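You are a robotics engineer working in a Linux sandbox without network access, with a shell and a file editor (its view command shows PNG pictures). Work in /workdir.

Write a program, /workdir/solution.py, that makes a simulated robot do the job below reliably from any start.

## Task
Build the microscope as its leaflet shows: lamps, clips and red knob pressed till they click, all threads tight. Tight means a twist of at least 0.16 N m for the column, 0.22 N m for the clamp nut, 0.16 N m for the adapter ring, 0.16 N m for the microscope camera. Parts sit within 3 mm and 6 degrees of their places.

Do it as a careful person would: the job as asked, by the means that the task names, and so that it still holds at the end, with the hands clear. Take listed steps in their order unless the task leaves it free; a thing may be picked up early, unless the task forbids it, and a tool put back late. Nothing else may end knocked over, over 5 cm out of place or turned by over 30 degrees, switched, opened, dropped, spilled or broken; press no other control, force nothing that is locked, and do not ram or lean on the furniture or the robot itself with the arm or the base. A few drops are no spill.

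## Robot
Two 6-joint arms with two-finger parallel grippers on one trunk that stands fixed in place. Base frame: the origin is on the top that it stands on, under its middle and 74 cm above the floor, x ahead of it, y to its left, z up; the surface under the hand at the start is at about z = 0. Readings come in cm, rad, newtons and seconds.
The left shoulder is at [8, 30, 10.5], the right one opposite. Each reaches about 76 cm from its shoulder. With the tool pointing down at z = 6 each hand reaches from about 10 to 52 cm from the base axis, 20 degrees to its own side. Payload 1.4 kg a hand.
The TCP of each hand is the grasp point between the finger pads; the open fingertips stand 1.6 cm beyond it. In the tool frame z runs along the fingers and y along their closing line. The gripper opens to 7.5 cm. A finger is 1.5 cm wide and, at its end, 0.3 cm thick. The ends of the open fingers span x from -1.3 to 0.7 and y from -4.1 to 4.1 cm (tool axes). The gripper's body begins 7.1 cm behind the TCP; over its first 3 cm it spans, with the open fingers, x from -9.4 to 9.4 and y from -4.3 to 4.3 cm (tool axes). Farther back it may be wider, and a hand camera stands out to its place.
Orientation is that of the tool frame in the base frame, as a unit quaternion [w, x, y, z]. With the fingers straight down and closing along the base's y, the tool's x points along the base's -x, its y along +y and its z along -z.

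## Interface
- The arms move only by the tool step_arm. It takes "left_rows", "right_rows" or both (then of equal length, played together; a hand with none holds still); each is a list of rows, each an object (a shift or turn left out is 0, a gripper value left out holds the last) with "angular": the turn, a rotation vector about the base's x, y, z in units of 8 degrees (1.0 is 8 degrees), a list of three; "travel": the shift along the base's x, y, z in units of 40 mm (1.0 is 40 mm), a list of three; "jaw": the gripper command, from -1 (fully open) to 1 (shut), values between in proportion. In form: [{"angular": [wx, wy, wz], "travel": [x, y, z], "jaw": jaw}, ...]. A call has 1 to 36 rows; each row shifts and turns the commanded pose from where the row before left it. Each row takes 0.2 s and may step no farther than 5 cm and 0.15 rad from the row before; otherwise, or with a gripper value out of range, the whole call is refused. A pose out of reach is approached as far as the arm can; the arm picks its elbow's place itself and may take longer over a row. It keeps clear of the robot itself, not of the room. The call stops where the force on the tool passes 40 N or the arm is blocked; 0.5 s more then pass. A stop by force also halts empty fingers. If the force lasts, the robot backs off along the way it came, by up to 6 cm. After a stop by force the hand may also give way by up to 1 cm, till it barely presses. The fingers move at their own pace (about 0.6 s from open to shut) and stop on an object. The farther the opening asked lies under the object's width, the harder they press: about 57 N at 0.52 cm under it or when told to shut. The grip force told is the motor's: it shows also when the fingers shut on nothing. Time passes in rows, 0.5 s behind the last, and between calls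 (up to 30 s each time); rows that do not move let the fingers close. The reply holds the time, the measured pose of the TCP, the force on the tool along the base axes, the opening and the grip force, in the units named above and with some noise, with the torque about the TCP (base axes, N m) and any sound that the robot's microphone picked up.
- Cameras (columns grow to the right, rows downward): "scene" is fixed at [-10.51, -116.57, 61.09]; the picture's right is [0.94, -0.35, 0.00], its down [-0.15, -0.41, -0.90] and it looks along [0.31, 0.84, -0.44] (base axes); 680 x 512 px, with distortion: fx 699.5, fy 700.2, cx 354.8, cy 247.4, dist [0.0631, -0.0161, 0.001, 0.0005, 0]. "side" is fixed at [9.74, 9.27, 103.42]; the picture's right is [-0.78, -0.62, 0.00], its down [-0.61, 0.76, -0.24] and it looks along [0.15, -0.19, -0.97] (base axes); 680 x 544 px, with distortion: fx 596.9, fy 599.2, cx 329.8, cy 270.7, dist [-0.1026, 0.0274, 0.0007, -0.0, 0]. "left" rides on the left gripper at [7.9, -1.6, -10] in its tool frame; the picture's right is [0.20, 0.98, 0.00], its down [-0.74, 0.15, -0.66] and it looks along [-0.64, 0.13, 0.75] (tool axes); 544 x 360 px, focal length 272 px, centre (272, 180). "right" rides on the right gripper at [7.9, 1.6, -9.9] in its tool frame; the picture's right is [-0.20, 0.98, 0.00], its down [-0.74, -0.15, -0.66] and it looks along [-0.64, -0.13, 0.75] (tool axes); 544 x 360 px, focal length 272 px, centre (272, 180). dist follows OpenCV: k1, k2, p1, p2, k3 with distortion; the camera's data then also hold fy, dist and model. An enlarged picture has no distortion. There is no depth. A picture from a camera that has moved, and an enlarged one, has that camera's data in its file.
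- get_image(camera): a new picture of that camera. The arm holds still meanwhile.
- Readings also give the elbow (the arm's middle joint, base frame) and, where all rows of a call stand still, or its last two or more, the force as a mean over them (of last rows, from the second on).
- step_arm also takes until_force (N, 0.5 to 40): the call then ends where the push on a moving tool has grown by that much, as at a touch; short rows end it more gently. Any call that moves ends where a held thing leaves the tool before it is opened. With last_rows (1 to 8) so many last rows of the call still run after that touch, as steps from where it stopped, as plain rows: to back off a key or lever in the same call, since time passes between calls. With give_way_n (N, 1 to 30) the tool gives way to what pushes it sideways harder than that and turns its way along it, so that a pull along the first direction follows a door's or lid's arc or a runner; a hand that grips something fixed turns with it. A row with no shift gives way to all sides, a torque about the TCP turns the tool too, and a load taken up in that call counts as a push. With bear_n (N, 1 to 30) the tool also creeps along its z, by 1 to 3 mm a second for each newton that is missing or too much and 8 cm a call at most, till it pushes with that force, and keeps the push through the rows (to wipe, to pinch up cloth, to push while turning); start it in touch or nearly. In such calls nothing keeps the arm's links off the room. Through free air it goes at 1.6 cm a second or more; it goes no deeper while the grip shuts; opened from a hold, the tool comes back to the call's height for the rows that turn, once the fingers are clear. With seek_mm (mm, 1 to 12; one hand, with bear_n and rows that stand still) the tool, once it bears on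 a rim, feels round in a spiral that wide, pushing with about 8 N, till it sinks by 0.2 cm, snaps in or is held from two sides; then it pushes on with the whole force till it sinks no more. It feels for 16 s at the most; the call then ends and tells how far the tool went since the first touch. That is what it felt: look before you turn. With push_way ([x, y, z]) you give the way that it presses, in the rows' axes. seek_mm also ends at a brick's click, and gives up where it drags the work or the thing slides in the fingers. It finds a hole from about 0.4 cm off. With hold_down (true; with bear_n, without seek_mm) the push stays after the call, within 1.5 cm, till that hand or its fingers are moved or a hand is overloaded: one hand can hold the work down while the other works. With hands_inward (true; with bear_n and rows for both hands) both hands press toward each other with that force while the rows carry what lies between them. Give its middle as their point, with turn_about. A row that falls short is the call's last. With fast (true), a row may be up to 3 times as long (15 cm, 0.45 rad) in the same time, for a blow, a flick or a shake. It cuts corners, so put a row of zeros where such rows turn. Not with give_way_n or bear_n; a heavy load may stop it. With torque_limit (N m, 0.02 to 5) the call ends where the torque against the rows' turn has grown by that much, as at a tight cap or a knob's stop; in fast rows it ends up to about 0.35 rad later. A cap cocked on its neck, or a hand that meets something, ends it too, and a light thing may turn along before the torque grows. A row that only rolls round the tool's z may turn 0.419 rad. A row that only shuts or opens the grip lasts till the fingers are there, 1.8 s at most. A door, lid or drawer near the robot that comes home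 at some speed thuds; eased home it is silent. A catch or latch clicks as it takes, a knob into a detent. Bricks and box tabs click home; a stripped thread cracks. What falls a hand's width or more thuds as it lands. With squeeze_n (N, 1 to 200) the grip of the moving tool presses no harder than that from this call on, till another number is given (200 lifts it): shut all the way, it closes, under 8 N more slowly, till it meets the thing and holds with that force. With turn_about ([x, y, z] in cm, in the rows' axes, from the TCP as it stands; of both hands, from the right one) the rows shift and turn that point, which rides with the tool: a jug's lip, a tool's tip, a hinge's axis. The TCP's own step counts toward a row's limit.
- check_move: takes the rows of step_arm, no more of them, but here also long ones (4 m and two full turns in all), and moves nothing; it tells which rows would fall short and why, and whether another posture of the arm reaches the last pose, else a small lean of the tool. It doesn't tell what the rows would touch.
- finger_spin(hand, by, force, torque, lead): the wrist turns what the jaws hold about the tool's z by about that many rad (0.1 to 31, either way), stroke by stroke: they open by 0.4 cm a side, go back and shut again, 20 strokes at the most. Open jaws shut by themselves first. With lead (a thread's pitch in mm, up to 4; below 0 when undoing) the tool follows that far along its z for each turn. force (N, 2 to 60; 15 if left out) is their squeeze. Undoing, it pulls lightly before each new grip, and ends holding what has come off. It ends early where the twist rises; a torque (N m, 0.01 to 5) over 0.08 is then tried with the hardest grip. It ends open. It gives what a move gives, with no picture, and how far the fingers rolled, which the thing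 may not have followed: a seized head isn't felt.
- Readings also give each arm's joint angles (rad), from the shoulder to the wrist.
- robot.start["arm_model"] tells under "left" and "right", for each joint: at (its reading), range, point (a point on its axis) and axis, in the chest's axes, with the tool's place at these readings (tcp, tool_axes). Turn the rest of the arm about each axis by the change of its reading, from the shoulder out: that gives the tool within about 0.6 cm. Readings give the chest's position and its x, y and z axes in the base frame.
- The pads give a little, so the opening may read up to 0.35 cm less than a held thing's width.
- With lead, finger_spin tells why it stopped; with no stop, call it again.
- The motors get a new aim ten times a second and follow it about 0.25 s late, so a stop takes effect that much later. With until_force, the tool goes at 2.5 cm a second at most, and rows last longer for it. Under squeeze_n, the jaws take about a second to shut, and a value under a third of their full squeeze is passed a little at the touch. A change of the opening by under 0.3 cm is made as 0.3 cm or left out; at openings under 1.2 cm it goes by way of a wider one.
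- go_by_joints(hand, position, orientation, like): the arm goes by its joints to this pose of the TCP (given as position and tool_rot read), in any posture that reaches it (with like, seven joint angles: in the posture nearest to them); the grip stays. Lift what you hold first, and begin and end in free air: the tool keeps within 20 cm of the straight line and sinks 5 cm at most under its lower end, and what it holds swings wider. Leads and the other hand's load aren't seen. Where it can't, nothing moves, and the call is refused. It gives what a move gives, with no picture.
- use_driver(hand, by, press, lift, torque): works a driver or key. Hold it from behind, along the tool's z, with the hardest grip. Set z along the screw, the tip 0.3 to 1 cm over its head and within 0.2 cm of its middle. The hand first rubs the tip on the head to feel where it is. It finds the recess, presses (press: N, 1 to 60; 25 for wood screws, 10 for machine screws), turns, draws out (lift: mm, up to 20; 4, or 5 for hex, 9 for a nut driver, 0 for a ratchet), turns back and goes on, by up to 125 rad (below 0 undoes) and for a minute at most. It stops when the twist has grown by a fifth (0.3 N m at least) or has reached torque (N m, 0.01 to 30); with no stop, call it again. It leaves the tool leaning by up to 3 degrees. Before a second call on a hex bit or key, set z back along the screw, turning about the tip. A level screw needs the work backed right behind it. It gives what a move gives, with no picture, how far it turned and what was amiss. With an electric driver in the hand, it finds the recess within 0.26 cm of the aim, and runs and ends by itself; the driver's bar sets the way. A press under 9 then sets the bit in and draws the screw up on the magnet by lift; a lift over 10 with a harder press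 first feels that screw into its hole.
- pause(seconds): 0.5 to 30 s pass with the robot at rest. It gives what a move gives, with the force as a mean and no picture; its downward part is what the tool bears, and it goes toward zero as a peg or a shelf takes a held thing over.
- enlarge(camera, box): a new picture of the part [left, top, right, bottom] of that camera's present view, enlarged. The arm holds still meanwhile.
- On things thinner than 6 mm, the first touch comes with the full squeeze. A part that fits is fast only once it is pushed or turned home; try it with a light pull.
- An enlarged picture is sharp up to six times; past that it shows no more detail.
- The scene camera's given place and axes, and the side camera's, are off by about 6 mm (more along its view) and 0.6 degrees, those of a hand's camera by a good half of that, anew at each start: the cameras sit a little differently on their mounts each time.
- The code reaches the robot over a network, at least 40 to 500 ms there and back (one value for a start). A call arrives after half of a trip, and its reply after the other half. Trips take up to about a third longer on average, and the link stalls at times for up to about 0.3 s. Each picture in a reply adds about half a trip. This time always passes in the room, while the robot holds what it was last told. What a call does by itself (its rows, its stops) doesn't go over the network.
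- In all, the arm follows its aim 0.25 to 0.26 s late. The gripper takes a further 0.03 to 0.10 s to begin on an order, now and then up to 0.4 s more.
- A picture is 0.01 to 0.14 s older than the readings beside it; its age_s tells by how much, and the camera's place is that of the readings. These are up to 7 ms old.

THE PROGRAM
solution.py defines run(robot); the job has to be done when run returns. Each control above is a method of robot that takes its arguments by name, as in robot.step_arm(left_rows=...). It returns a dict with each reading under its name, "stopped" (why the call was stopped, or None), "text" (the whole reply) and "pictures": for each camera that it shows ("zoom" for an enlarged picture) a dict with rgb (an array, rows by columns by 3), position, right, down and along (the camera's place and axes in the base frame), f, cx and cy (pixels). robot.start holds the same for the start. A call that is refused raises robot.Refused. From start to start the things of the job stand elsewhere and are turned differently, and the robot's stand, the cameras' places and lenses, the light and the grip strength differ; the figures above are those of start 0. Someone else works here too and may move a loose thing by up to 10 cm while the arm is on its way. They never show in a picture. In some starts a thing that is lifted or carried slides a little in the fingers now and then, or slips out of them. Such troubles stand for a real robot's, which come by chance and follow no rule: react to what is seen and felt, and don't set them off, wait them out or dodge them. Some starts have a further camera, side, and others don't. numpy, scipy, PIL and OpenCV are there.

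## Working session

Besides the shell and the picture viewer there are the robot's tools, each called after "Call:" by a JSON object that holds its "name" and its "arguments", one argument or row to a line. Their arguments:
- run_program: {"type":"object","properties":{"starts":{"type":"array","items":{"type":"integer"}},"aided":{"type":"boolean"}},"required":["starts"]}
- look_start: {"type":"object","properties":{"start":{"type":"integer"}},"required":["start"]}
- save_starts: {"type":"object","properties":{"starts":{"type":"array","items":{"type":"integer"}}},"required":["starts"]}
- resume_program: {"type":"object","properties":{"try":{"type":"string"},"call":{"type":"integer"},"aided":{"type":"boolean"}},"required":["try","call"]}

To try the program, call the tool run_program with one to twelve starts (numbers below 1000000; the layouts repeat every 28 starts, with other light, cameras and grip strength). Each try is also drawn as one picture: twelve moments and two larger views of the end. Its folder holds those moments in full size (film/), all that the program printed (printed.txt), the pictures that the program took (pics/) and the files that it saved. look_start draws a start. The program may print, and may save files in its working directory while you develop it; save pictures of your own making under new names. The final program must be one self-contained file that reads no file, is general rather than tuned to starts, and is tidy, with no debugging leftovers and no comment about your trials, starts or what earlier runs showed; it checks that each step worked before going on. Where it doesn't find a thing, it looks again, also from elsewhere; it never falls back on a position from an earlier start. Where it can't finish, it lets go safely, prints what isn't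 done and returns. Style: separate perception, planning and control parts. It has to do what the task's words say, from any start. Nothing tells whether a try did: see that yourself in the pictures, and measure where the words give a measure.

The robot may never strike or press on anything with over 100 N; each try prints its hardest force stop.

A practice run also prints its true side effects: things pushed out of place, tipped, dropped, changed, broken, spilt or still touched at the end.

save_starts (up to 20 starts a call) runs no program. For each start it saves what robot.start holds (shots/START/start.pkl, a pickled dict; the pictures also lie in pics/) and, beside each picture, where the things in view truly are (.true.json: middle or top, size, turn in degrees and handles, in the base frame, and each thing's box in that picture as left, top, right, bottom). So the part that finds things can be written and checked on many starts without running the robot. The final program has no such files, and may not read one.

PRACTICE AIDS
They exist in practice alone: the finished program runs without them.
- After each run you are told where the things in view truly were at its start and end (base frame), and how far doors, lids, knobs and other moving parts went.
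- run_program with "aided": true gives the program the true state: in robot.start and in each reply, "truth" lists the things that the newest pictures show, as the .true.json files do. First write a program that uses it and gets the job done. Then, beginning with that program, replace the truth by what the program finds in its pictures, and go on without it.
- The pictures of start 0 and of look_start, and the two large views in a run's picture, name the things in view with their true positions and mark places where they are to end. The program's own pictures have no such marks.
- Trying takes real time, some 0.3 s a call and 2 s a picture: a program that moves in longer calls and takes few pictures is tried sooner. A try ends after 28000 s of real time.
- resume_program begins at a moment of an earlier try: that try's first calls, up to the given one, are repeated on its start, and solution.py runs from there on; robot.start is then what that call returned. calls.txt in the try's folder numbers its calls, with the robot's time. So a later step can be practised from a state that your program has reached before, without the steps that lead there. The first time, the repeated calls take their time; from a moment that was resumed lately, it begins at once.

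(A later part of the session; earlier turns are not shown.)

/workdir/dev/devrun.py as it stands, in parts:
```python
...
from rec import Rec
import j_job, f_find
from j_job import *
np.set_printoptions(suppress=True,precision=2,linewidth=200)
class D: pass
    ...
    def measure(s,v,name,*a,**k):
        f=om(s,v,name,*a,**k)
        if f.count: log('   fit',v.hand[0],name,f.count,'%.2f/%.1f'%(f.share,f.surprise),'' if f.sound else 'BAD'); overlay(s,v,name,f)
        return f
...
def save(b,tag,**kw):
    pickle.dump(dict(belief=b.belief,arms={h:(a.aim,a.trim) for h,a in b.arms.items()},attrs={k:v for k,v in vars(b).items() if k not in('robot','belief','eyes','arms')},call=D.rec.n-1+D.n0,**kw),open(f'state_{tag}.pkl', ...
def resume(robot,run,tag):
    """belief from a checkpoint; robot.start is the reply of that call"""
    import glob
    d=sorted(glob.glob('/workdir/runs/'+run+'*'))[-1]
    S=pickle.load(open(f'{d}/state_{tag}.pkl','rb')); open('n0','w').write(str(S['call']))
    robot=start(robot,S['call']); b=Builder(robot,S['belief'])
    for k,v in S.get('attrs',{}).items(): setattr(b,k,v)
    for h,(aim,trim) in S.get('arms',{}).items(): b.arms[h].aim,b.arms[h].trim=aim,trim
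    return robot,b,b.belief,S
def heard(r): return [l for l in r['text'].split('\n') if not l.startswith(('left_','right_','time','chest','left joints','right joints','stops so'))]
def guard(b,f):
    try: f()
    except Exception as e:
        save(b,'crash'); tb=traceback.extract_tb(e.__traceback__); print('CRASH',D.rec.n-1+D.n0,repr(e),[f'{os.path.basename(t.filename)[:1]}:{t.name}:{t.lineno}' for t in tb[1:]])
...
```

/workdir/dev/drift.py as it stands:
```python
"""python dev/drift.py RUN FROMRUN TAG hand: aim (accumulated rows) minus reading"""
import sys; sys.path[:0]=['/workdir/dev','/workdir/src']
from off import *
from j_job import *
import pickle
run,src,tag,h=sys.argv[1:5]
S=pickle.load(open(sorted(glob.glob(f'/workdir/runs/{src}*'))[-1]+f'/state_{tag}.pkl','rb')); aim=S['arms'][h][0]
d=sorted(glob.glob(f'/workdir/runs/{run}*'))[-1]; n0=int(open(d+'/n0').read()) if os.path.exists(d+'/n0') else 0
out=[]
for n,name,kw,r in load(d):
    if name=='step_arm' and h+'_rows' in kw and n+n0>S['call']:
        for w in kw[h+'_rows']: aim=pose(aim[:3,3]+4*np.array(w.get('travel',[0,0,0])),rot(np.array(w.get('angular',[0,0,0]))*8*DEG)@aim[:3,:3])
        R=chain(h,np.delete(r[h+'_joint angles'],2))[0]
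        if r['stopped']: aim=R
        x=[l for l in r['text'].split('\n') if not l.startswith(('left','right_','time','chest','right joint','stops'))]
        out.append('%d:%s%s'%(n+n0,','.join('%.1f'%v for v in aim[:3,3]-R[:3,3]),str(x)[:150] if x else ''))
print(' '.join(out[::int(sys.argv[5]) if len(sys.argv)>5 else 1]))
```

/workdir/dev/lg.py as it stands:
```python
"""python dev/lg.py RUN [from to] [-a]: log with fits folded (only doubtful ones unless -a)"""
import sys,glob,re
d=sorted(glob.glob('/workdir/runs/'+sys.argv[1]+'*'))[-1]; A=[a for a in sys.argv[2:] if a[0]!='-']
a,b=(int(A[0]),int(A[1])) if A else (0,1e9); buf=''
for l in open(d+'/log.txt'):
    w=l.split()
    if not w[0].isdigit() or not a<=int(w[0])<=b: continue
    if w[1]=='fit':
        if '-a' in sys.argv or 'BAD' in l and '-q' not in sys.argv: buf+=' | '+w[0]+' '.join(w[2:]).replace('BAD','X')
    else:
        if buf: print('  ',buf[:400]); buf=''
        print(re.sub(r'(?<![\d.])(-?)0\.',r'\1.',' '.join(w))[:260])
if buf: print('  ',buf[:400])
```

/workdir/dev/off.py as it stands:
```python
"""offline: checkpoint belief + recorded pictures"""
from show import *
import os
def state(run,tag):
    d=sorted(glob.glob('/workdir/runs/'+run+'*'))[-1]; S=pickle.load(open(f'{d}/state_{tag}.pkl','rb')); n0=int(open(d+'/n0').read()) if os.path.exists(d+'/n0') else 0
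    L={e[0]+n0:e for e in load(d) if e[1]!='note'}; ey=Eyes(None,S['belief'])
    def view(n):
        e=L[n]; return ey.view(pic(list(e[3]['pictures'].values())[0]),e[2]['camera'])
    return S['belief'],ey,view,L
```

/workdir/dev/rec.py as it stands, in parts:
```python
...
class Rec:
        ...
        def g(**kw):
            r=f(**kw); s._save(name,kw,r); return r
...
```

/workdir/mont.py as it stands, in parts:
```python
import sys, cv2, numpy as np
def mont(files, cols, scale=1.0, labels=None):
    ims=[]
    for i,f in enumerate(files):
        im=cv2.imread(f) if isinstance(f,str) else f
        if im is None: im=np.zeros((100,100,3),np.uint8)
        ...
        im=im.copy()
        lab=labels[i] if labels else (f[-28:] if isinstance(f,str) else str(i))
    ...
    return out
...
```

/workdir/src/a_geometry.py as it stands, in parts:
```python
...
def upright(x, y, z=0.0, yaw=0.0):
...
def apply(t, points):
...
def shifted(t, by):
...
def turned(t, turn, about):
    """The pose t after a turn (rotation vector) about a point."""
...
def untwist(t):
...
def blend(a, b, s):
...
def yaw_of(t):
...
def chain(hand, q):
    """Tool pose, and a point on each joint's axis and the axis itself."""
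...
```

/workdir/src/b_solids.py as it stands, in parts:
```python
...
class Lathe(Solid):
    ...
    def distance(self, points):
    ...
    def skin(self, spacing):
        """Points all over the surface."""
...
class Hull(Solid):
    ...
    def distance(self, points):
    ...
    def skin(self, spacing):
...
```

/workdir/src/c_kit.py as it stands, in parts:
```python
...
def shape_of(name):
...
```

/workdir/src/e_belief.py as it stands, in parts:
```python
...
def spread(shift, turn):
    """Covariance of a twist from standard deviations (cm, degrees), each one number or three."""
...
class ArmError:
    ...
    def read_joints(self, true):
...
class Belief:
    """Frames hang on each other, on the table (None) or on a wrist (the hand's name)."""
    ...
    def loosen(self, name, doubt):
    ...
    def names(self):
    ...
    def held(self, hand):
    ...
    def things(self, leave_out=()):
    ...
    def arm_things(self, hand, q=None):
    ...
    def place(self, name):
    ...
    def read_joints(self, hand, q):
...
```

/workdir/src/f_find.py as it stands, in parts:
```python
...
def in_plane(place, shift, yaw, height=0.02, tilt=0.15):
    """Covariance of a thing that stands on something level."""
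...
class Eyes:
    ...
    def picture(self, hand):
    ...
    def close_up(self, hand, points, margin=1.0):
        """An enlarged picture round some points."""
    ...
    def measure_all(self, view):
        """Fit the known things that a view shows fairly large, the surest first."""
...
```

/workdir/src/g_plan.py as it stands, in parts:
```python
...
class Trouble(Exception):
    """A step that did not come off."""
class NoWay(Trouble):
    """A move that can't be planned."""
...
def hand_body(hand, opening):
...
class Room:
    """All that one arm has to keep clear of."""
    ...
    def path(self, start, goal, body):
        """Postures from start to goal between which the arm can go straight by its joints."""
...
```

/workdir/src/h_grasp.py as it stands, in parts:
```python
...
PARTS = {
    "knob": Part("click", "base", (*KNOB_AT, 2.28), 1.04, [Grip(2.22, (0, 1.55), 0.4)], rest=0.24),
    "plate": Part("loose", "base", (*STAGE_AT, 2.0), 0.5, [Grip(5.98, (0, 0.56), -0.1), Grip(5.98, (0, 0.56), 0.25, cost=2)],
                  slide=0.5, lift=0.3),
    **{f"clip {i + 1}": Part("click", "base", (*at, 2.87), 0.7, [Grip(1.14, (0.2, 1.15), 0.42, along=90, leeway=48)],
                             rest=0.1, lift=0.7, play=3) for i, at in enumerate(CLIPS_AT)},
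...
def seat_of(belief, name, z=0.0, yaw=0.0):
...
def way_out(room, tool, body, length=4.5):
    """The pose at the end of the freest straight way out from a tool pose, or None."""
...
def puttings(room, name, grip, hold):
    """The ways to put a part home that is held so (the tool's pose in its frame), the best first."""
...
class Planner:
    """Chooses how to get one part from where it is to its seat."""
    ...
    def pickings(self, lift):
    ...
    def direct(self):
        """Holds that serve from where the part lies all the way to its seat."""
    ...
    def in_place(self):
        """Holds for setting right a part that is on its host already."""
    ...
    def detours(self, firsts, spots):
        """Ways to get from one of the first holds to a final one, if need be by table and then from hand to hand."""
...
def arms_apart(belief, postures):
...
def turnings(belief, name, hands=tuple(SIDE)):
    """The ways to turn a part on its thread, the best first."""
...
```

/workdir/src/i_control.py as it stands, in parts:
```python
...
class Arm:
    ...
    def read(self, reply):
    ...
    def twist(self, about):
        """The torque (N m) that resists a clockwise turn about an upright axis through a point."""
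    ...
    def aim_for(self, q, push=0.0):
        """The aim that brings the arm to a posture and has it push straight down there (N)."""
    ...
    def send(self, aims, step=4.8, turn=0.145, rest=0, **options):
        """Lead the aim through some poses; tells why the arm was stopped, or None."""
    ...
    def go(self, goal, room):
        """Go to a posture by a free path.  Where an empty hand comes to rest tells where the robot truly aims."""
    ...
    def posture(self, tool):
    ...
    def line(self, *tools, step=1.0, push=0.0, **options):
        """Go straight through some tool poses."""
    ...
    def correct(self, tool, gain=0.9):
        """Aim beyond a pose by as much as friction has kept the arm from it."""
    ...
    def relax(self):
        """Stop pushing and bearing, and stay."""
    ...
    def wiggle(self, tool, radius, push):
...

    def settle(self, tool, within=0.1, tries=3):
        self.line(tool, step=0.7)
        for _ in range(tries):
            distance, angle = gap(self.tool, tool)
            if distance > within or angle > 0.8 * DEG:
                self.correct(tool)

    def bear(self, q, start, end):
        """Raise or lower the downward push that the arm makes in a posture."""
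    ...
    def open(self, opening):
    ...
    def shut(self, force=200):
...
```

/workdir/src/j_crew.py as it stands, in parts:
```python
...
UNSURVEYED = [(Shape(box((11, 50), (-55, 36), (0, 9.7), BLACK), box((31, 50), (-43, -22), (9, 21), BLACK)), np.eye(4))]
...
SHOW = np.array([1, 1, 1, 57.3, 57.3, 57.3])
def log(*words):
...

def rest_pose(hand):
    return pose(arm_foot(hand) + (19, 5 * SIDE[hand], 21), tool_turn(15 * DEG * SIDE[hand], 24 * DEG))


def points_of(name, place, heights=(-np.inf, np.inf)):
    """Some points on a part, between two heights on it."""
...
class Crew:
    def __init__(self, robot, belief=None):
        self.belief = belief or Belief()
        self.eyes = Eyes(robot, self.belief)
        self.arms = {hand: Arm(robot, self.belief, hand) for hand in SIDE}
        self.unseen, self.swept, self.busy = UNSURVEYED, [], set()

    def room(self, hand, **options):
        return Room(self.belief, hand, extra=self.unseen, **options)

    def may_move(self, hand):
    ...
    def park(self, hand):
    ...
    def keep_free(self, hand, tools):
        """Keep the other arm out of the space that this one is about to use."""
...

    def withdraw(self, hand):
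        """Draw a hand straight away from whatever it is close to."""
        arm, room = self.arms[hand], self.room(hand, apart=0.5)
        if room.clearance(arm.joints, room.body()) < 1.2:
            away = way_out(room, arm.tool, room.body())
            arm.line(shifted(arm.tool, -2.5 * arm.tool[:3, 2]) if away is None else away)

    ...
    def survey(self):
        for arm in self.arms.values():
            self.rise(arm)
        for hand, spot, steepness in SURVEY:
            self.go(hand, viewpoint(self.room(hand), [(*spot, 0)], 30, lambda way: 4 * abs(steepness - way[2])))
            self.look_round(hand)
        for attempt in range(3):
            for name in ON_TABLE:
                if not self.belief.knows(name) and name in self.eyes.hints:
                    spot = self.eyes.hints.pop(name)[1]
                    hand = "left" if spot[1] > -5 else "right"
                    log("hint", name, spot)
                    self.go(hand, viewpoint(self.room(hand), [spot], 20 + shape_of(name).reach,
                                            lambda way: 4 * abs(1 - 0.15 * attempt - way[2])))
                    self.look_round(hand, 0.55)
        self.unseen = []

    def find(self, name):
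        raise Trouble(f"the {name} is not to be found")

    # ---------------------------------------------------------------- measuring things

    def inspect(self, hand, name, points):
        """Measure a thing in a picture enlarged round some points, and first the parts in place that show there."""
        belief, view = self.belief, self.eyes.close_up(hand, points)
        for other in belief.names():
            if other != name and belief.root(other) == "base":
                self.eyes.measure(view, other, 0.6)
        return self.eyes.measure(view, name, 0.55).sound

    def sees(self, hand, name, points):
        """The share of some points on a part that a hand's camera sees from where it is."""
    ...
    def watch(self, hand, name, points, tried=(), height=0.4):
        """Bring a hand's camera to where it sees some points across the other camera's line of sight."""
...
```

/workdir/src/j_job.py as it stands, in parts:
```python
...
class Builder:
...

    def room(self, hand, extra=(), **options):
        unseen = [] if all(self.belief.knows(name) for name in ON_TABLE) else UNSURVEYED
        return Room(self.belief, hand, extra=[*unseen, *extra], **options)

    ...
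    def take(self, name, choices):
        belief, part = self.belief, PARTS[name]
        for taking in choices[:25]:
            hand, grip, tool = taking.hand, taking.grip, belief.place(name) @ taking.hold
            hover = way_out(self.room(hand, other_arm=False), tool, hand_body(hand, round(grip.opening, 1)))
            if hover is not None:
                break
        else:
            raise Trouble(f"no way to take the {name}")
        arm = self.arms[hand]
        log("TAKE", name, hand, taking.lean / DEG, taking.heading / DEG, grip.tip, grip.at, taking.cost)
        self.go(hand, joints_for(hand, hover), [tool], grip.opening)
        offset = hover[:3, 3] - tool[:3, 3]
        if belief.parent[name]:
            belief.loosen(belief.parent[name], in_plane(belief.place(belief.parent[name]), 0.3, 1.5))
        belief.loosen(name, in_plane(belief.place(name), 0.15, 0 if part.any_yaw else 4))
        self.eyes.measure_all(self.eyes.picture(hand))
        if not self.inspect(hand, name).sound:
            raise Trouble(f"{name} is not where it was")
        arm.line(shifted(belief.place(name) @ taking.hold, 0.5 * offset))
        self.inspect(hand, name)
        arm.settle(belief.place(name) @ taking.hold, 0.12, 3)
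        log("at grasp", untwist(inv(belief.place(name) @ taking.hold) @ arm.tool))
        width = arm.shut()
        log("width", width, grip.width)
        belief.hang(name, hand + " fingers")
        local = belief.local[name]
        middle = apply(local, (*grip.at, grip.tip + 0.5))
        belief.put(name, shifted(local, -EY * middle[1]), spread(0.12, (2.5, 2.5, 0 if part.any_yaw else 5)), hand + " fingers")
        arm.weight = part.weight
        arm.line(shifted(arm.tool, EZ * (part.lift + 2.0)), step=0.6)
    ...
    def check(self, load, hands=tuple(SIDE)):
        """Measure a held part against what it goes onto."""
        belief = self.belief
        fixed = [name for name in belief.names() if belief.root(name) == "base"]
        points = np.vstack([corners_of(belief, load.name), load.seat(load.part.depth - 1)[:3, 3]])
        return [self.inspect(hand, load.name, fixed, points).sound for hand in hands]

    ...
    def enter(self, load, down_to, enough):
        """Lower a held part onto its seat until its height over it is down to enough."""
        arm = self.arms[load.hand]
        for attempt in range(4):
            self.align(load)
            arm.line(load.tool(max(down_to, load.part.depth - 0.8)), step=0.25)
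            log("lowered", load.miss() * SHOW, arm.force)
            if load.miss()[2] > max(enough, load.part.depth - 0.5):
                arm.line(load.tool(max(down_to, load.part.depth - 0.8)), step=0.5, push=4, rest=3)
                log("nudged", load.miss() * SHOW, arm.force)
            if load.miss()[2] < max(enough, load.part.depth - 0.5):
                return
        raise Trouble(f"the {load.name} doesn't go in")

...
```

```bash
cd /workdir && rm src/j_job.py && cat > src/k_job.py <<'EOF'
from j_crew import *

# =====================================================================================
# The job, part 1: taking a part and bringing it home.
# =====================================================================================


class Load:
    """A part in a hand.  yaw is how it is to stand on its seat, and slide the height at which it is let go."""

    def __init__(self, belief, name, taking):
        self.belief, self.name, self.part = belief, name, PARTS[name]
        self.planned, self.hand, self.grip = taking, taking.hand, taking.grip
        self.yaw = self.slide = 0.0

    @property
    def hold(self):
        return inv(self.belief.place(self.name)) @ self.belief.place(self.hand)

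    def taking(self):
        """The hold as it has turned out."""
        taking = copy(self.planned)
        taking.hold = self.hold
        return taking

    def seat(self, z=0.0):
        return seat_of(self.belief, self.name, z, self.yaw)

    def tool(self, z=0.0):
        return self.seat(z) @ self.hold

    def miss(self):
        return untwist(inv(self.seat()) @ self.belief.place(self.name))

    def swung(self, z):
        """The tool pose that gives the part a height and its yaw, and leaves the rest to what guides it."""
        miss, tool = self.miss(), self.belief.place(self.hand)
        return shifted(turned(tool, -EZ * miss[5], self.belief.place(self.name)[:3, 3]), EZ * (z - miss[2]))


class Handler(Crew):
    def __init__(self, robot, belief=None):
        super().__init__(robot, belief)
        self.load, self.clicked = None, set()

    # ---------------------------------------------------------------- taking

    def hover(self, name, choices):
        """Bring an open hand near a part for the best hold that can be come at; tells the hold and the way back."""
        for _, taking in choices[:25]:
            hand, tool = taking.hand, self.belief.place(name) @ taking.hold
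            above = way_out(self.room(hand, other_arm=not self.may_move(OTHER[hand])), tool, taking.body)
            if above is not None:
                self.arms[hand].open(taking.grip.opening)
                self.go(hand, self.arms[hand].posture(above), [tool])
                log("TAKE", name, hand, taking.lean / DEG, taking.heading / DEG, taking.grip.tip, taking.grip.at)
                return taking, above[:3, 3] - tool[:3, 3]
        raise NoWay(f"no way to take the {name}")

    def close_on(self, name, choices):
        """Shut a hand on a part where it is."""
        belief = self.belief
        taking, back = self.hover(name, choices)
        arm, root = self.arms[taking.hand], belief.root(name)
        if root not in SIDE:
            belief.loosen(root, in_plane(belief.place(root), 0.2, 1.0))
        if belief.parent[name] in (None, "tray"):
            belief.loosen(name, in_plane(belief.place(name), 0.15, 0 if PARTS[name].any_yaw else 4))
        self.eyes.measure_all(self.eyes.picture(arm.hand))
        seen = self.inspect(arm.hand, name, points_of(name, belief.place(name)))
        if not seen and not self.confirm(name, OTHER[arm.hand]):
            raise Missing(name)
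        arm.line(shifted(belief.place(name) @ taking.hold, 0.5 * back))
        self.inspect(arm.hand, name, points_of(name, belief.place(name)))
        arm.settle(belief.place(name) @ taking.hold, 0.12)
        log("at grasp", untwist(inv(belief.place(name) @ taking.hold) @ arm.tool) * SHOW)
        width = arm.shut()
        log("width", width, taking.grip.width)
        if abs(width + 0.15 - taking.grip.width) > 0.35:
            arm.open(taking.grip.opening)
            raise Trouble(f"the {name} is not between the fingers as it should be")
        return taking

    def grasp(self, name, choices):
        belief, taking = self.belief, self.close_on(name, choices)
        fingers, grip = taking.hand + " fingers", taking.grip
        local = inv(belief.place(fingers)) @ belief.place(name)
        middle = apply(local, (*grip.at, grip.tip + 0.5))
        belief.put(name, shifted(local, -EY * middle[1]), spread(0.12, (2.5, 2.5, 0 if PARTS[name].any_yaw else 5)), fingers)
        self.load = Load(belief, name, taking)
        return self.load

    def pick_up(self, name, choices):
        load = self.grasp(name, choices)
        arm = self.arms[load.hand]
        arm.weight = load.part.weight
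        arm.line(shifted(arm.tool, EZ * (load.part.lift + 2.0)), step=0.6)
        seen = self.inspect(arm.hand, name, points_of(name, self.belief.place(name)))
        log("in hand", seen, untwist(load.planned.hold @ self.belief.local[name]) * SHOW, "force", arm.force)

    def open_up(self, load, local, doubt, parent):
        """Let go of a part, which then is expected at some place on a parent, and draw the hand away."""
        arm, was = self.arms[load.hand], (shape_of(load.name), self.belief.place(load.name))
        arm.relax()
        arm.open(load.grip.ajar)
        self.belief.put(load.name, local, doubt, parent)
        self.load, self.swept = None, []
        self.withdraw(load.hand, [was])

    # ---------------------------------------------------------------- changing the hold

    def put_aside(self, load, place):
        arm, name = self.arms[load.hand], load.name
        self.go(load.hand, arm.posture(shifted(place @ load.hold, 3 * EZ)), [place @ load.hold])
        self.remeasure(load, points_of(name, place))
        arm.settle(shifted(place @ load.hold, 0.6 * EZ), 0.2)
        arm.line(shifted(place @ load.hold, -0.3 * EZ), step=0.3, rest=1)
        there = self.belief.place(name)
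        log("aside", untwist(inv(place) @ there) * SHOW)
        there = upright(*there[:2, 3], 0, yaw_of(there))
        self.open_up(load, there, in_plane(there, 0.4, 4), None)
        if not self.confirm(name, load.hand):
            raise Missing(name)

    def hand_over(self, load, place, taker):
        giver = self.arms[load.hand]
        self.go(load.hand, giver.posture(place @ load.hold))
        self.remeasure(load, points_of(load.name, place), [load.hand])
        self.grasp(load.name, [(0, taker)])
        self.arms[taker.hand].weight, giver.weight = load.part.weight, 0.0
        giver.open(load.grip.opening)
        self.withdraw(load.hand)
        self.park(load.hand)

    def fetch(self, name):
        """Get a part into a hold in which it can be put home; tells how to put it."""
        for _ in range(5):
            planner, load = Planner(self.belief, name), self.load
            if load is None:
                choices = planner.direct() or [(cost, way.first) for cost, way in planner.detours(
                    planner.pickings(PARTS[name].lift + 1.5), self.free_spots(name))]
                self.pick_up(name, choices)
                continue
            ways = puttings(planner.without[load.hand], name, load.grip, load.hold)
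            if ways:
                return ways[0]
            for _, way in planner.detours([(0.0, load.taking())], self.free_spots(name))[:1]:
                log("DETOUR", way.place[:3, 3], yaw_of(way.place) / DEG, way.taker and way.taker.lean / DEG)
                if way.taker:
                    self.hand_over(load, way.place, way.taker)
                else:
                    self.put_aside(load, way.place)
        raise NoWay(f"no hold in which the {name} can be put home")

    # ---------------------------------------------------------------- bringing home

    def remeasure(self, load, points, hands=None):
        """Measure afresh how a part sits in the hand after it was carried, with both cameras if need be."""
        belief, name = self.belief, load.name
        belief.loosen(name, spread(0.1, 2.0))
        belief.loosen("base", in_plane(belief.place("base"), 0.1, 0.4))
        points = np.vstack([points, points_of(name, belief.place(name))])
        seen = []
        for hand in hands or (load.hand, OTHER[load.hand]):
            if hand != load.hand:
                self.watch(hand, name, points)
            self.eyes.measure_all(self.eyes.picture(hand))
            seen.append(self.inspect(hand, name, points))
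            log("remeasured", hand, seen, load.miss() * SHOW)
        if not any(seen):
            raise Missing(name)

    def check(self, load):
        """Measure a held part against what it goes onto."""
        points = np.vstack([points_of(load.name, self.belief.place(load.name)), load.seat(load.miss()[2] - 1.5)[:3, 3]])
        if not any([self.inspect(hand, load.name, points) for hand in SIDE]):
            self.remeasure(load, points)

    def bring(self, load, putting):
        arm, part = self.arms[load.hand], load.part
        load.yaw, load.slide = putting.yaw, putting.slide
        stops = [load.tool(z) for z in np.linspace(part.depth + 1.2, load.slide, 4)]
        self.go(load.hand, arm.posture(stops[0]), stops[1:])
        self.keep_free(load.hand, stops + [shifted(stops[-1], -5 * EZ)] * (part.joint == "click"))
        self.remeasure(load, points_of(load.name, load.seat(part.depth - part.lead)))

    def align(self, load, height):
        arm = self.arms[load.hand]
        arm.line(load.tool(height), step=0.7)
        for _ in range(3):
            self.check(load)
            for _ in range(3):
                if np.hypot(*load.miss()[:2]) > 0.08 or np.linalg.norm(load.miss()[3:]) > 0.8 * DEG:
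                    arm.correct(load.tool(height))
            log("aligned", load.miss() * SHOW)
            if np.hypot(*load.miss()[:2]) < 0.12:
                break

    def sink(self, load, height, enough, step):
        """Lower a held part to a height, and shake it gently if it stops short of enough."""
        arm = self.arms[load.hand]
        arm.line(load.tool(height), step=step)
        log("lowered", height, load.miss() * SHOW, arm.force)
        if load.miss()[2] > enough:
            arm.line(load.tool(height), push=3, rest=2)
            log("nudged", load.miss() * SHOW, arm.force)
        if load.miss()[2] > enough:
            arm.wiggle(load.tool(load.miss()[2] - 0.3), 0.3, 3)
            log("wiggled", load.miss() * SHOW, arm.force)
        return load.miss()[2] <= enough

    def enter(self, load, end):
        """Start a held part into its fit, which it is to follow down to some height."""
        arm, part = self.arms[load.hand], load.part
        gate = part.depth - part.lead
        if part.lead:
            arm.settle(load.tool(part.depth + 0.45), 0.2)
        for _ in range(3):
            self.align(load, gate + 0.45)
            if self.sink(load, max(end, gate - 0.9), max(end + 0.2, gate - 0.5), 0.25):
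                return
            arm.relax()
            self.belief.loosen(load.name, spread(0.08, 2.0))
        raise Trouble(f"the {load.name} doesn't go in")

    def slide_down(self, load, end):
        start = load.miss()[2]
        for height in np.linspace(start, end, 2 + int(abs(start - end) / 2))[1:]:
            if not self.sink(load, height, height + 0.35, 0.5):
                break

    def square_up(self, load):
        """Turn a part that is guided by its fit to its yaw."""
        arm, height = self.arms[load.hand], min(load.miss()[2], load.slide)
        for _ in range(4):
            self.check(load)
            log("squaring", load.miss() * SHOW)
            if abs(load.miss()[5]) < 0.5 * load.part.play:
                break
            arm.relax()
            arm.settle(load.swung(height), 0.15, 4, 0.3 * load.part.play)

    def press(self, load):
        arm = self.arms[load.hand]
        q, arm.sounds, last = arm.posture(load.swung(load.miss()[2])), "", 0
        for push in (10, 15, 20, 24, 28):
            stopped, last = arm.bear(q, last, push), push
            log("push", push, arm.force, load.miss() * SHOW, arm.sounds, stopped)
            if stopped or "snap" in arm.sounds:
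                break
        arm.send([arm.aim_for(q)], step=1.0, rest=2)
        if "snap" in arm.sounds:
            self.clicked.add(load.name)

    def set_home(self, load):
        """Take a part that is in its fit the rest of the way, and let it go."""
        part = load.part
        if part.joint == "loose" and load.miss()[2] > load.slide + 0.15:
            self.slide_down(load, load.slide)
        if not part.any_yaw:
            self.square_up(load)
        if part.joint == "click" and load.name not in self.clicked:
            self.press(load)
        miss = load.miss()
        rest = part.seat @ upright(0, 0, part.rest * (part.joint == "thread"), load.yaw + miss[5])
        self.open_up(load, rest, spread((0.1, 0.1, 0.25), (1, 1, 0 if part.any_yaw else 3)), part.host)
        log("let go", miss * SHOW, self.arms[load.hand].sounds)
        self.examine(load.name, miss[2])

    def deliver(self, load, putting):
        self.bring(load, putting)
        self.enter(load, load.slide if load.part.joint == "loose" else load.part.rest - 0.1)
        self.set_home(load)

    # ---------------------------------------------------------------- looking at the work

    def miss_of(self, name):
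        """How far a part on its host is from its seat."""
        local = inv(PARTS[name].seat) @ self.belief.local[name]
        return untwist(local @ upright(0, 0, 0, -yaw_of(local) * PARTS[name].any_yaw))

    def examine(self, name, let_go_at=0.0):
        """Measure a part on its host; it may have stuck anywhere up to the height at which it was let go."""
        belief, tried = self.belief, []
        local, doubt, host = belief.local[name], belief.doubt(name, belief.parent[name]), belief.parent[name]
        guesses = [local @ upright(0, 0, z) for z in (0, *np.arange(let_go_at, 0.9, -1.2))]
        points = np.vstack([points_of(name, belief.place(host) @ guess) for guess in guesses[:2]])
        for attempt in range(4):
            hands = [hand for hand in SIDE if self.sees(hand, name, points) > 0.3]
            if attempt or not hands:
                hands = sorted(SIDE, key=lambda hand: -SIDE[hand] * points[0, 1])[attempt % 2:][:1]
                tried.append(self.watch(hands[0], name, points, tried, 0.55))
            views = [self.survey_site(hand, name, points) for hand in hands]
            for guess in guesses:
                belief.put(name, guess, doubt, host)
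                if any([self.eyes.measure(view, name, 0.62).sound for view in views]):
                    log("END", name, self.miss_of(name) * SHOW)
                    return
        raise Missing(name)
EOF
cat > src/l_build.py <<'EOF'
from k_job import *

# =====================================================================================
# The job, part 2: threads, and the order of things.
# =====================================================================================


class Builder(Handler):
    def screw(self, name):
        belief, part = self.belief, PARTS[name]
        for turning in turnings(belief, name)[:10]:
            hand, grip = turning.hand, turning.grip
            middle = seat_of(belief, name, 0.3) @ grip.tool(turning.heading - turning.length / 2, turning.lean)
            hover = way_out(self.room(hand, other_arm=False), middle, hand_body(hand, round(grip.round_about, 1)))
            if hover is not None:
                break
        arm = self.arms[hand]
        log("TURN", hand, turning.lean / DEG, turning.length / DEG, grip.tip)
        height = self.miss_of(name)[2]

        def arc(first, last):
            return [seat_of(belief, name, height) @ grip.tool(turning.heading - a, turning.lean)
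                    for a in np.linspace(first, last, 2 + int(abs(last - first) / (6 * DEG)))]

        arm.open(grip.round_about)
        self.go(hand, arm.posture(hover), arc(0, turning.length)[::4])
        self.keep_free(hand, arc(0, turning.length)[::3])
        foot = apply(seat_of(belief, name), [(x, y, z) for x in (-2, 2) for y in (-2, 2) for z in (-1, 4)])
        self.watch(OTHER[hand], name, foot)
        for either in SIDE:
            self.eyes.measure_all(self.eyes.picture(either))
            self.inspect(either, name, foot)
        height = self.miss_of(name)[2]
        arm.line(*arc(turning.length / 2, 0), step=1.0)
        for stroke in range(20):
            self.inspect(hand, name, foot)
            arm.shut()
            twists = []
            for a, b in ((0, 0.5), (0.5, 1)):
                arm.line(*arc(a * turning.length, b * turning.length), push=3, step=1.3)
                twists.append(arm.twist(seat_of(belief, name)[:3, 3]))
                force = arm.force
            arm.line(arc(turning.length, turning.length)[0])
            arm.open(grip.round_about)
            belief.loosen(name, spread((0, 0, 0.1), 0))
            self.inspect(hand, name, foot)
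            self.inspect(OTHER[hand], name, foot)
            height = self.miss_of(name)[2]
            log("stroke", stroke, np.array(twists), force, height, arm.sounds)
            if min(twists) > 0.18:
                break
            arm.line(*arc(turning.length, 0), step=1.8)
        arm.line(*arc(turning.length, turning.length / 2), step=1.5)
        arm.line(hover)
        self.swept = []

    def is_home(self, name):
        part, miss = PARTS[name], self.miss_of(name)
        return miss[2] < 0.2 and abs(miss[5]) < part.play and (part.joint != "click" or name in self.clicked)

    def set_right(self, name):
        """Take hold of a part on its host again, to turn it, lower it or press it home."""
        load = self.grasp(name, Planner(self.belief, name).in_place())
        load.yaw = load.part.any_yaw * load.miss()[5]
        self.keep_free(load.hand, [self.arms[load.hand].tool, load.tool()])
        self.remeasure(load, points_of(name, load.seat()))
        self.set_home(load)

    def finish(self, name):
        belief, part = self.belief, PARTS[name]
        if part.joint == "thread":
            self.screw(name)
        for _ in range(3):
            if not self.is_home(name):
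                self.set_right(name)
        if not self.is_home(name):
            raise Trouble(f"the {name} is not home")
        yaw = yaw_of(inv(part.seat) @ belief.local[name])
        belief.put(name, part.seat @ upright(0, 0, 0, yaw), spread(0.03, (0.15, 0.15, 0 if part.any_yaw else 0.5)), part.host)

    def install(self, name):
        if self.belief.parent[name] != PARTS[name].host:
            putting = self.fetch(name)
            self.deliver(self.load, putting)
        self.finish(name)
EOF
python - <<'EOF'
import re
p='/workdir/src/j_crew.py'; s=open(p).read()
s=s.replace('''    def room(self, hand, **options):
        return Room(self.belief, hand, extra=self.unseen, **options)
''','''    def room(self, hand, extra=(), **options):
        return Room(self.belief, hand, extra=[*self.unseen, *extra], **options)
''')
s=s.replace('''    def withdraw(self, hand):
        """Draw a hand straight away from whatever it is close to."""
        arm, room = self.arms[hand], self.room(hand, apart=0.5)''','''    def withdraw(self, hand, extra=()):
        """Draw a hand straight away from whatever it is close to."""
        arm, room = self.arms[hand], self.room(hand, extra, apart=0.5)''')
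s=s.replace('''        self.unseen, self.swept, self.busy = UNSURVEYED, [], set()
''','''        self.unseen, self.swept, self.busy, self.bench = UNSURVEYED, [], set(), None
''')
s=s.replace('''        self.unseen = []

''','''        self.unseen = []
        self.bench = np.array([self.belief.place(name)[:2, 3] for name in self.belief.names()])

    def free_spots(self, name):
        """Spots on the part of the table where the kit was laid out, those between a part and the base first."""
        edges = ConvexHull(self.bench).equations
        spots = np.mgrid[16:45:4, -30:27:4].reshape(2, -1).T
        spots = spots[(spots @ edges[:, :2].T + edges[:, 2]).max(1) < 0]
        return spots[np.argsort(np.linalg.norm(spots - 0.5 * self.belief.place(name)[:2, 3] - (13, -3), axis=1))]

''')
s=s.replace('''    def inspect(self, hand, name, points):
        """Measure a thing in a picture enlarged round some points, and first the parts in place that show there."""
        belief, view = self.belief, self.eyes.close_up(hand, points)
        for other in belief.names():
            if other != name and belief.root(other) == "base":
                self.eyes.measure(view, other, 0.6)
        return self.eyes.measure(view, name, 0.55).sound
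''','''    def survey_site(self, hand, name, points):
        """A picture enlarged round some points, in which the parts in place, but for one, have been measured."""
        belief, view = self.belief, self.eyes.close_up(hand, points)
        for other in belief.names():
            if other != name and belief.root(other) == "base":
                self.eyes.measure(view, other, 0.6)
        return view

    def inspect(self, hand, name, points):
        return self.eyes.measure(self.survey_site(hand, name, points), name, 0.55).sound

    def confirm(self, name, hand):
        """Whether a thing is about where it should be, as seen by a hand's camera that is brought to look."""
        points = points_of(name, self.belief.place(name))
        if self.sees(hand, name, points) < 0.5 and self.may_move(hand):
            self.watch(hand, name, points, height=0.7)
        return self.inspect(hand, name, points)
''')
s=s.replace('''def rest_pose(hand):''','''class Missing(Trouble):
    """A thing that is not where it was thought to be."""

    def __init__(self, name):
        super().__init__(f"the {name} is not where it should be")
        self.name = name


def rest_pose(hand):''')
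open(p,'w').write(s)
p='/workdir/src/i_control.py'; s=open(p).read()
s=s.replace('''    def settle(self, tool, within=0.1, tries=3):''','''    def settle(self, tool, within=0.1, tries=3, skew=0.8 * DEG):''').replace("angle > 0.8 * DEG:","angle > skew:")
open(p,'w').write(s)
p='/workdir/dev/devrun.py'; s=open(p).read()
s=s.replace("import j_job, f_find\nfrom j_job import *","from l_build import *")
s=s.replace("""    for h,(aim,trim) in S.get('arms',{}).items(): b.arms[h].aim,b.arms[h].trim=aim,trim
""","""    for h,(aim,trim) in S.get('arms',{}).items(): b.arms[h].aim,b.arms[h].trim=aim,trim
    for h,w in S.get('weights',{}).items(): b.arms[h].weight=w
    if b.load:
        l=b.load; old=l.grip; l.part=PARTS[l.name]; l.grip=l.planned.grip=min(l.part.grips,key=lambda g:abs(g.width-old.width)+abs(g.tip-old.tip)+np.abs(np.subtract(g.at,old.at)).sum())
""")
s=s.replace("dict(belief=b.belief,","dict(belief=b.belief,weights={h:a.weight for h,a in b.arms.items()},")
open(p,'w').write(s)
EOF
sed -i 's/from j_job import/from l_build import/' dev/drift.py dev/off.py 2>/dev/null; grep -l j_job -r --include=*.py . | grep -v runs/
cat > solution.py <<'EOF'
import sys; sys.path.insert(0,'/workdir/dev')
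from devrun import *
def run(robot):
    robot,b,B,S=resume(robot,'022','column'); b.unseen=[]
    for a in b.arms.values(): a.trim=np.zeros(6); a.aim=blend(a.aim,a.reading,1.0)
    b.bench=np.array([B.place(n)[:2,3] for n in B.names()])
    def main():
        for n in ('collar','lamp bracket','spacer','ring light','focus arm','screen bracket'):
            b.install(n); save(b,n)
    guard(b,main)
EOF
python -c "
import sys; sys.path.insert(0,'dev')
import devrun"
```

```text
(no output)
```

Call:
{"name": "resume_program", "arguments": {
  "try": "022_start0",
  "call": 398
}}

```text
start 0: the program ran to its end; ended at 675 s after 46 calls; force stops 0; side effects: scope bracket is still touched; picture: runs/023_start0/film.png
truly, at the start (base frame, cm): microscope base middle [37.6, -6.6, 2.0], turned -84.0 degrees; stage plate middle [25.7, -41.9, 1.8], turned -75.0 degrees; collar middle [12.3, 4.8, 0.6], turned -98.0 degrees; lamp bracket middle [28.3, 8.7, 1.0], turned -92.0 degrees; ring light middle [44.2, -21.2, 1.1], turned -75.0 degrees; spacer tube middle [22.8, 17.0, 2.3], turned -99.0 degrees; focus arm middle [30.8, -21.0, 2.0], turned -89.0 degrees; screen bracket middle [45.6, 17.5, 0.9], turned -104.0 degrees; brass washer middle [25.2, -33.6, 1.7], turned -75.0 degrees; zoom lens middle [34.6, 21.3, 4.8], turned -89.0 degrees; small monitor middle [40.9, -39.0, 4.4], turned -75.0 degrees; stage clip middle [34.0, -40.3, 1.9], turned -75.0 degrees; spot lamp middle [31.1, -31.0, 4.4], turned -75.0 degrees; stage clip middle [35.1, -44.7, 1.9], turned -75.0 degrees; spot lamp middle [32.3, -35.6, 4.4], turned -75.0 degrees; dimmer knob middle [32.1, 15.3, 0.9], turned -65.0 degrees
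truly, at the end (base frame, cm): microscope base middle [37.4, -6.8, 2.0], turned -86.0 degrees; stage plate middle [35.0, -7.0, 2.3], turned 48.0 degrees; collar middle [44.9, -6.3, 8.2], turned -145.0 degrees; lamp bracket middle [30.7, 7.2, 3.9], turned -93.0 degrees; ring light middle [44.2, -21.2, 1.1], turned -75.0 degrees; spacer tube middle [22.8, 17.0, 2.3], turned -99.0 degrees; focus arm middle [30.8, -21.0, 2.0], turned -89.0 degrees; screen bracket middle [45.6, 17.5, 0.9], turned -104.0 degrees; brass washer middle [25.0, -33.7, 1.7], turned -75.0 degrees; zoom lens middle [34.6, 21.3, 4.8], turned -89.0 degrees; small monitor middle [40.8, -38.9, 4.4], turned -75.0 degrees; stage clip middle [37.2, -4.6, 3.1], turned -86.0 degrees; spot lamp middle [39.9, -0.8, 5.7], turned -86.0 degrees; stage clip middle [37.6, -9.0, 3.2], turned -86.0 degrees; spot lamp middle [40.9, -12.3, 5.6], turned -90.0 degrees; dimmer knob middle [29.4, -13.3, 3.2], turned 7.0 degrees
CRASH 444 Trouble('the right arm was stopped on its way: the arm would meet the other arm') ['s:main:9', 'l:install:84', 'k:deliver:271', 'k:bring:183', 'j:go:67', 'i:go:113']
```

```bash
cd /workdir; python dev/lg.py 023 -q
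```

```text
400 TAKE collar right 35.00 84.00 .25 (0, 0)
408 at grasp [-.23 .1 .09 -.12 -.4 -.12]
409 width 3.34 3.56
411 in hand True [-.02 -.28 .07 -.4 -.03 -.26] force [-.1 -.3 -2.1]
414 remeasured right [np.True_] [-.36 .01 16.75 .58 -.84 .41]
418 remeasured left [np.True_, np.True_] [-.36 .04 16.75 .78 -.93 .41]
423 aligned [ .04 -.05 13.49 -.3 -.1 .08]
424 lowered 12.39 [ .04 -.14 12.11 -.35 -.16 -.08] [6.2 3.4 3.6]
425 lowered 10.70 [ .04 -.13 10.32 -.48 -.09 -.06] [2.3 1.6 .5]
426 lowered 9.30 [ .05 -.12 9.01 -.43 -.08 .05] [4.6 2.6 2.8]
427 lowered 7.89 [ .08 -.12 7.72 -.28 -.14 -.1 ] [4.3 3.8 4. ]
430 let go [ .08 -.12 7.72 -.28 -.14 -.1 ]
432 END collar [ .07 -.02 -.07 -.51 -.44 -. ]
432 SAVED collar
434 TAKE lamp bracket right 35.00 120.00 .25 (0, 0)
440 at grasp [ .02 -.04 .09 .07 .01 .27]
441 width 3.26 3.40
443 in hand True [ .08 -.13 .06 -.27 -.08 .23] force [ .5 -.8 -1.4]
444 SAVED crash
```

```bash
cd /workdir && cat > t11.py <<'EOF'
import sys,glob; sys.path.insert(0,'dev')
from devrun import *
from rec import load
d=sorted(glob.glob('/workdir/runs/'+sys.argv[1]+'*'))[-1]; L=load(d); n0=int(open(d+'/n0').read()) if os.path.exists(d+'/n0') else 0
S=pickle.load(open(d+'/state_crash.pkl','rb')); B=S['belief']
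e=[e for e in L if e[1]=='step_arm'][-1]; print(heard(e[3]), len(e[2].get('right_rows',e[2].get('left_rows'))))
print(arms_apart(B,{'left':None,'right':None}))
for h in SIDE:
    print(h,chain(h,B.errors[h].q)[1][:5].round(), B.place(h)[:3,3])
    for n in B.held(h): print(n, min(sh.distance(pl,apply(B.place(n),shape_of(n).skin(.5)),20) for sh,pl in B.arm_things(OTHER[h])))
EOF
python t11.py 023
```

```text
['right hand out of reach, approached as far as the arm can: row 3 (row 3: the arm would meet the other arm; short by 2.0 cm and 0.0 rad)'] 20
5.0
left [[ 6. 30.  0.]
 [ 8. 30. 10.]
 [10. 29. 37.]
 [33. 24. 46.]
 [38. 23. 40.]] [40.95 12.13 27.7 ]
right [[  6. -30.   0.]
 [  7. -28.  10.]
 [ 16. -18.  33.]
 [ 31.   2.  27.]
 [ 33.   4.  20.]] [36.88  7.97  4.38]
lamp bracket 20
```

```bash
cd /workdir && cat >> t11.py <<'EOF'
def pieces(h,q):
    return dict(zip(['fingers','palm','cam','l0','l1','l2','l3'],B.arm_things(h,q)))
qs={h:B.errors[h].q for h in SIDE}
R=[]
for a,(sa,pa) in pieces('left',qs['left']).items():
    for b_,(sb,pb) in pieces('right',qs['right']).items():
        R.append((round(sb.distance(pb,apply(pa,sa.skin(1.)),20),1),a,b_))
print(sorted(R)[:5])
print(e[2]['right_rows'][:4]); print(e[3]['text'][-600:])
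print(B.place('left eye')[:3,3],B.place('right eye')[:3,3])
EOF
python t11.py 023
```

```text
['right hand out of reach, approached as far as the arm can: row 3 (row 3: the arm would meet the other arm; short by 2.0 cm and 0.0 rad)'] 20
5.0
left [[ 6. 30.  0.]
 [ 8. 30. 10.]
 [10. 29. 37.]
 [33. 24. 46.]
 [38. 23. 40.]] [40.95 12.13 27.7 ]
right [[  6. -30.   0.]
 [  7. -28.  10.]
 [ 16. -18.  33.]
 [ 31.   2.  27.]
 [ 33.   4.  20.]] [36.88  7.97  4.38]
lamp bracket 20
[(np.float64(6.4), 'fingers', 'l3'), (np.float64(7.1), 'fingers', 'palm'), (np.float64(7.6), 'fingers', 'l2'), (np.float64(8.9), 'cam', 'fingers'), (np.float64(8.9), 'cam', 'palm')]
[{'travel': [0.15981768832424237, -0.15347533193553242, -0.05113712310758167], 'angular': [-0.14995727644648899, 0.08798305599493898, -0.001726043422720127]}, {'travel': [0.3433092126657389, -0.14437352856617025, 0.2902519515756614], 'angular': [-0.007759234079851991, 0.01955685968700675, -0.004640327003457315]}, {'travel': [0.48503036527937304, -0.2547290776014093, 0.4326890415312059], 'angular': [-0.007331797232048248, 0.02329922680933418, -0.005402264319014749]}, {'travel': [0.3934734688147312, -0.2564755000177219, 0.3747330150361954], 'angular': [-0.0028459831877356862, 0.014596689820902, -0.00341984007004169]}]
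ight_position: [37.19, 5.72, 3.87]
right_tool_rot: [0.253, -0.245, 0.935, 0.039]
right_ft_force: [-0.7, -0.7, -0.4]
right_ft_torque: [-0.02, -0.06, -0.02]
right_finger_gap: 3.26
right_finger_force: 56.8
right_joint angles: [0.906, 0.552, 0.0, 1.494, 0.632, 1.81, 0.337]
right_elbow: [15.8, -17.51, 33.0]
right hand out of reach, approached as far as the arm can: row 3 (row 3: the arm would meet the other arm; short by 2.0 cm and 0.0 rad)
right joints allow a turn about the tool's z of: [1.745, 0.0]
chest position: [0.01, 0.0, 10.52]
chest axes: [[1.0, 0.0, 0.0], [0.0, 1.0, 0.0], [0.0, 0.0, 1.0]]
[36.15 23.58 25.95] [26.04  3.89  8.12]
```

View /workdir/runs/023_start0/film.png

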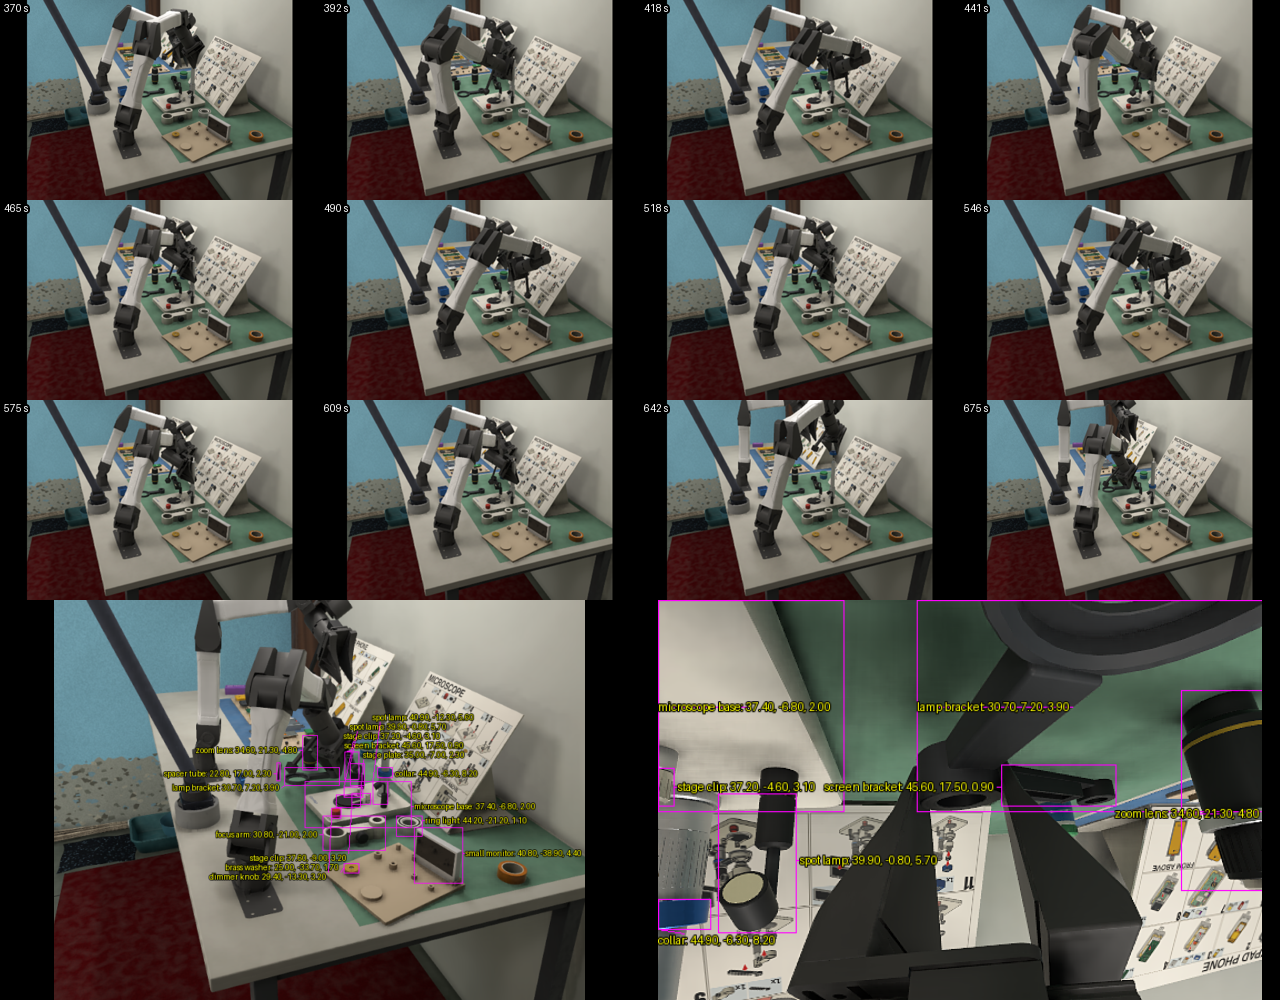

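```bash
cd /workdir && cat dev/show.py | head -30; cat > t12.py <<'EOF'
import sys; sys.path.insert(0,'dev')
from devrun import *
from mont import mont
ims=[]
for n,cam,h in ((0,'scene','right'),(0,'side','right'),(0,'side','left'),(5,'scene','right'),(7,'side','right'),(9,'scene','right')):
    s=pickle.load(open(f'shots/{n}/start.pkl','rb')); b=Belief()
    for k in SIDE: b.read_joints(k,np.delete(s[k+'_joint angles'],2))
    if cam not in s['pictures']: continue
    p=s['pictures'][cam]; R=np.array([p['right'],p['down'],p['along']]); K=np.array([[p['f'],0,p['cx']],[0,p.get('fy',p['f']),p['cy']],[0,0,1.]])
    def pr(P): return cv2.projectPoints((P-p['position'])@R.T,np.zeros(3),np.zeros(3),K,np.array(p.get('dist',[0]*5),float))[0][:,0]
    c=pr(chain(h,b.errors[h].q)[1][4:5])[0]; Z=2.2; w=100
    M=np.array([[Z,0,-Z*(c[0]-w)],[0,Z,-Z*(c[1]-w*.8)]]); im=cv2.warpAffine((255*(p['rgb'][:,:,::-1]/255.)**.6).astype(np.uint8),M,(int(2*w*Z),int(2*w*Z)),flags=cv2.INTER_CUBIC)
    for sh,pl in b.arm_things(h):
        for so in sh.solids:
            q=pr(apply(pl@so.frame,so.skin(.7)))@M[:,:2].T+M[:,2]; cv2.polylines(im,[cv2.convexHull(q.astype(np.int32))],True,(0,255,0),1)
    ims.append(im)
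cv2.imwrite('v/a.png',mont(ims,3,1,[str(i) for i in range(len(ims))]))
EOF
python t12.py
```

```text
import sys,time,pickle,json,glob; sys.path[:0]=['/workdir','/workdir/dev','/workdir/src']
from rec import *
from f_find import *
from mont import mont
np.set_printoptions(suppress=True,precision=2,linewidth=200)
NAMES={'base':'microscope base','knob':'dimmer knob','spacer':'spacer tube','lens':'zoom lens'}
def truth(n):
    T={}
    for f in glob.glob(f'shots/{n}/pics/*.true.json'):
        for t in json.load(open(f))['things']: T[t['name']]=t
    return T
def draw(v,things,scale=1):
    im=cv2.resize(v.rgb[:,:,::-1].copy(),None,fx=scale,fy=scale,interpolation=cv2.INTER_CUBIC)
    for i,(sh,pl) in enumerate(things):
        o=Outline(v,sh,pl,[t for j,t in enumerate(things) if j!=i],most=600)
        if not len(o.points): continue
        px=v.project(apply(pl,o.points)); d=o.match(px,2)
        for p,e in zip(px,d): cv2.circle(im,tuple((((p+.5)*scale-.5)*16).round().astype(int).tolist()),12,(0,255,0) if abs(e)<1 else (255,0,255),-1,cv2.LINE_AA,4)
    return im
```

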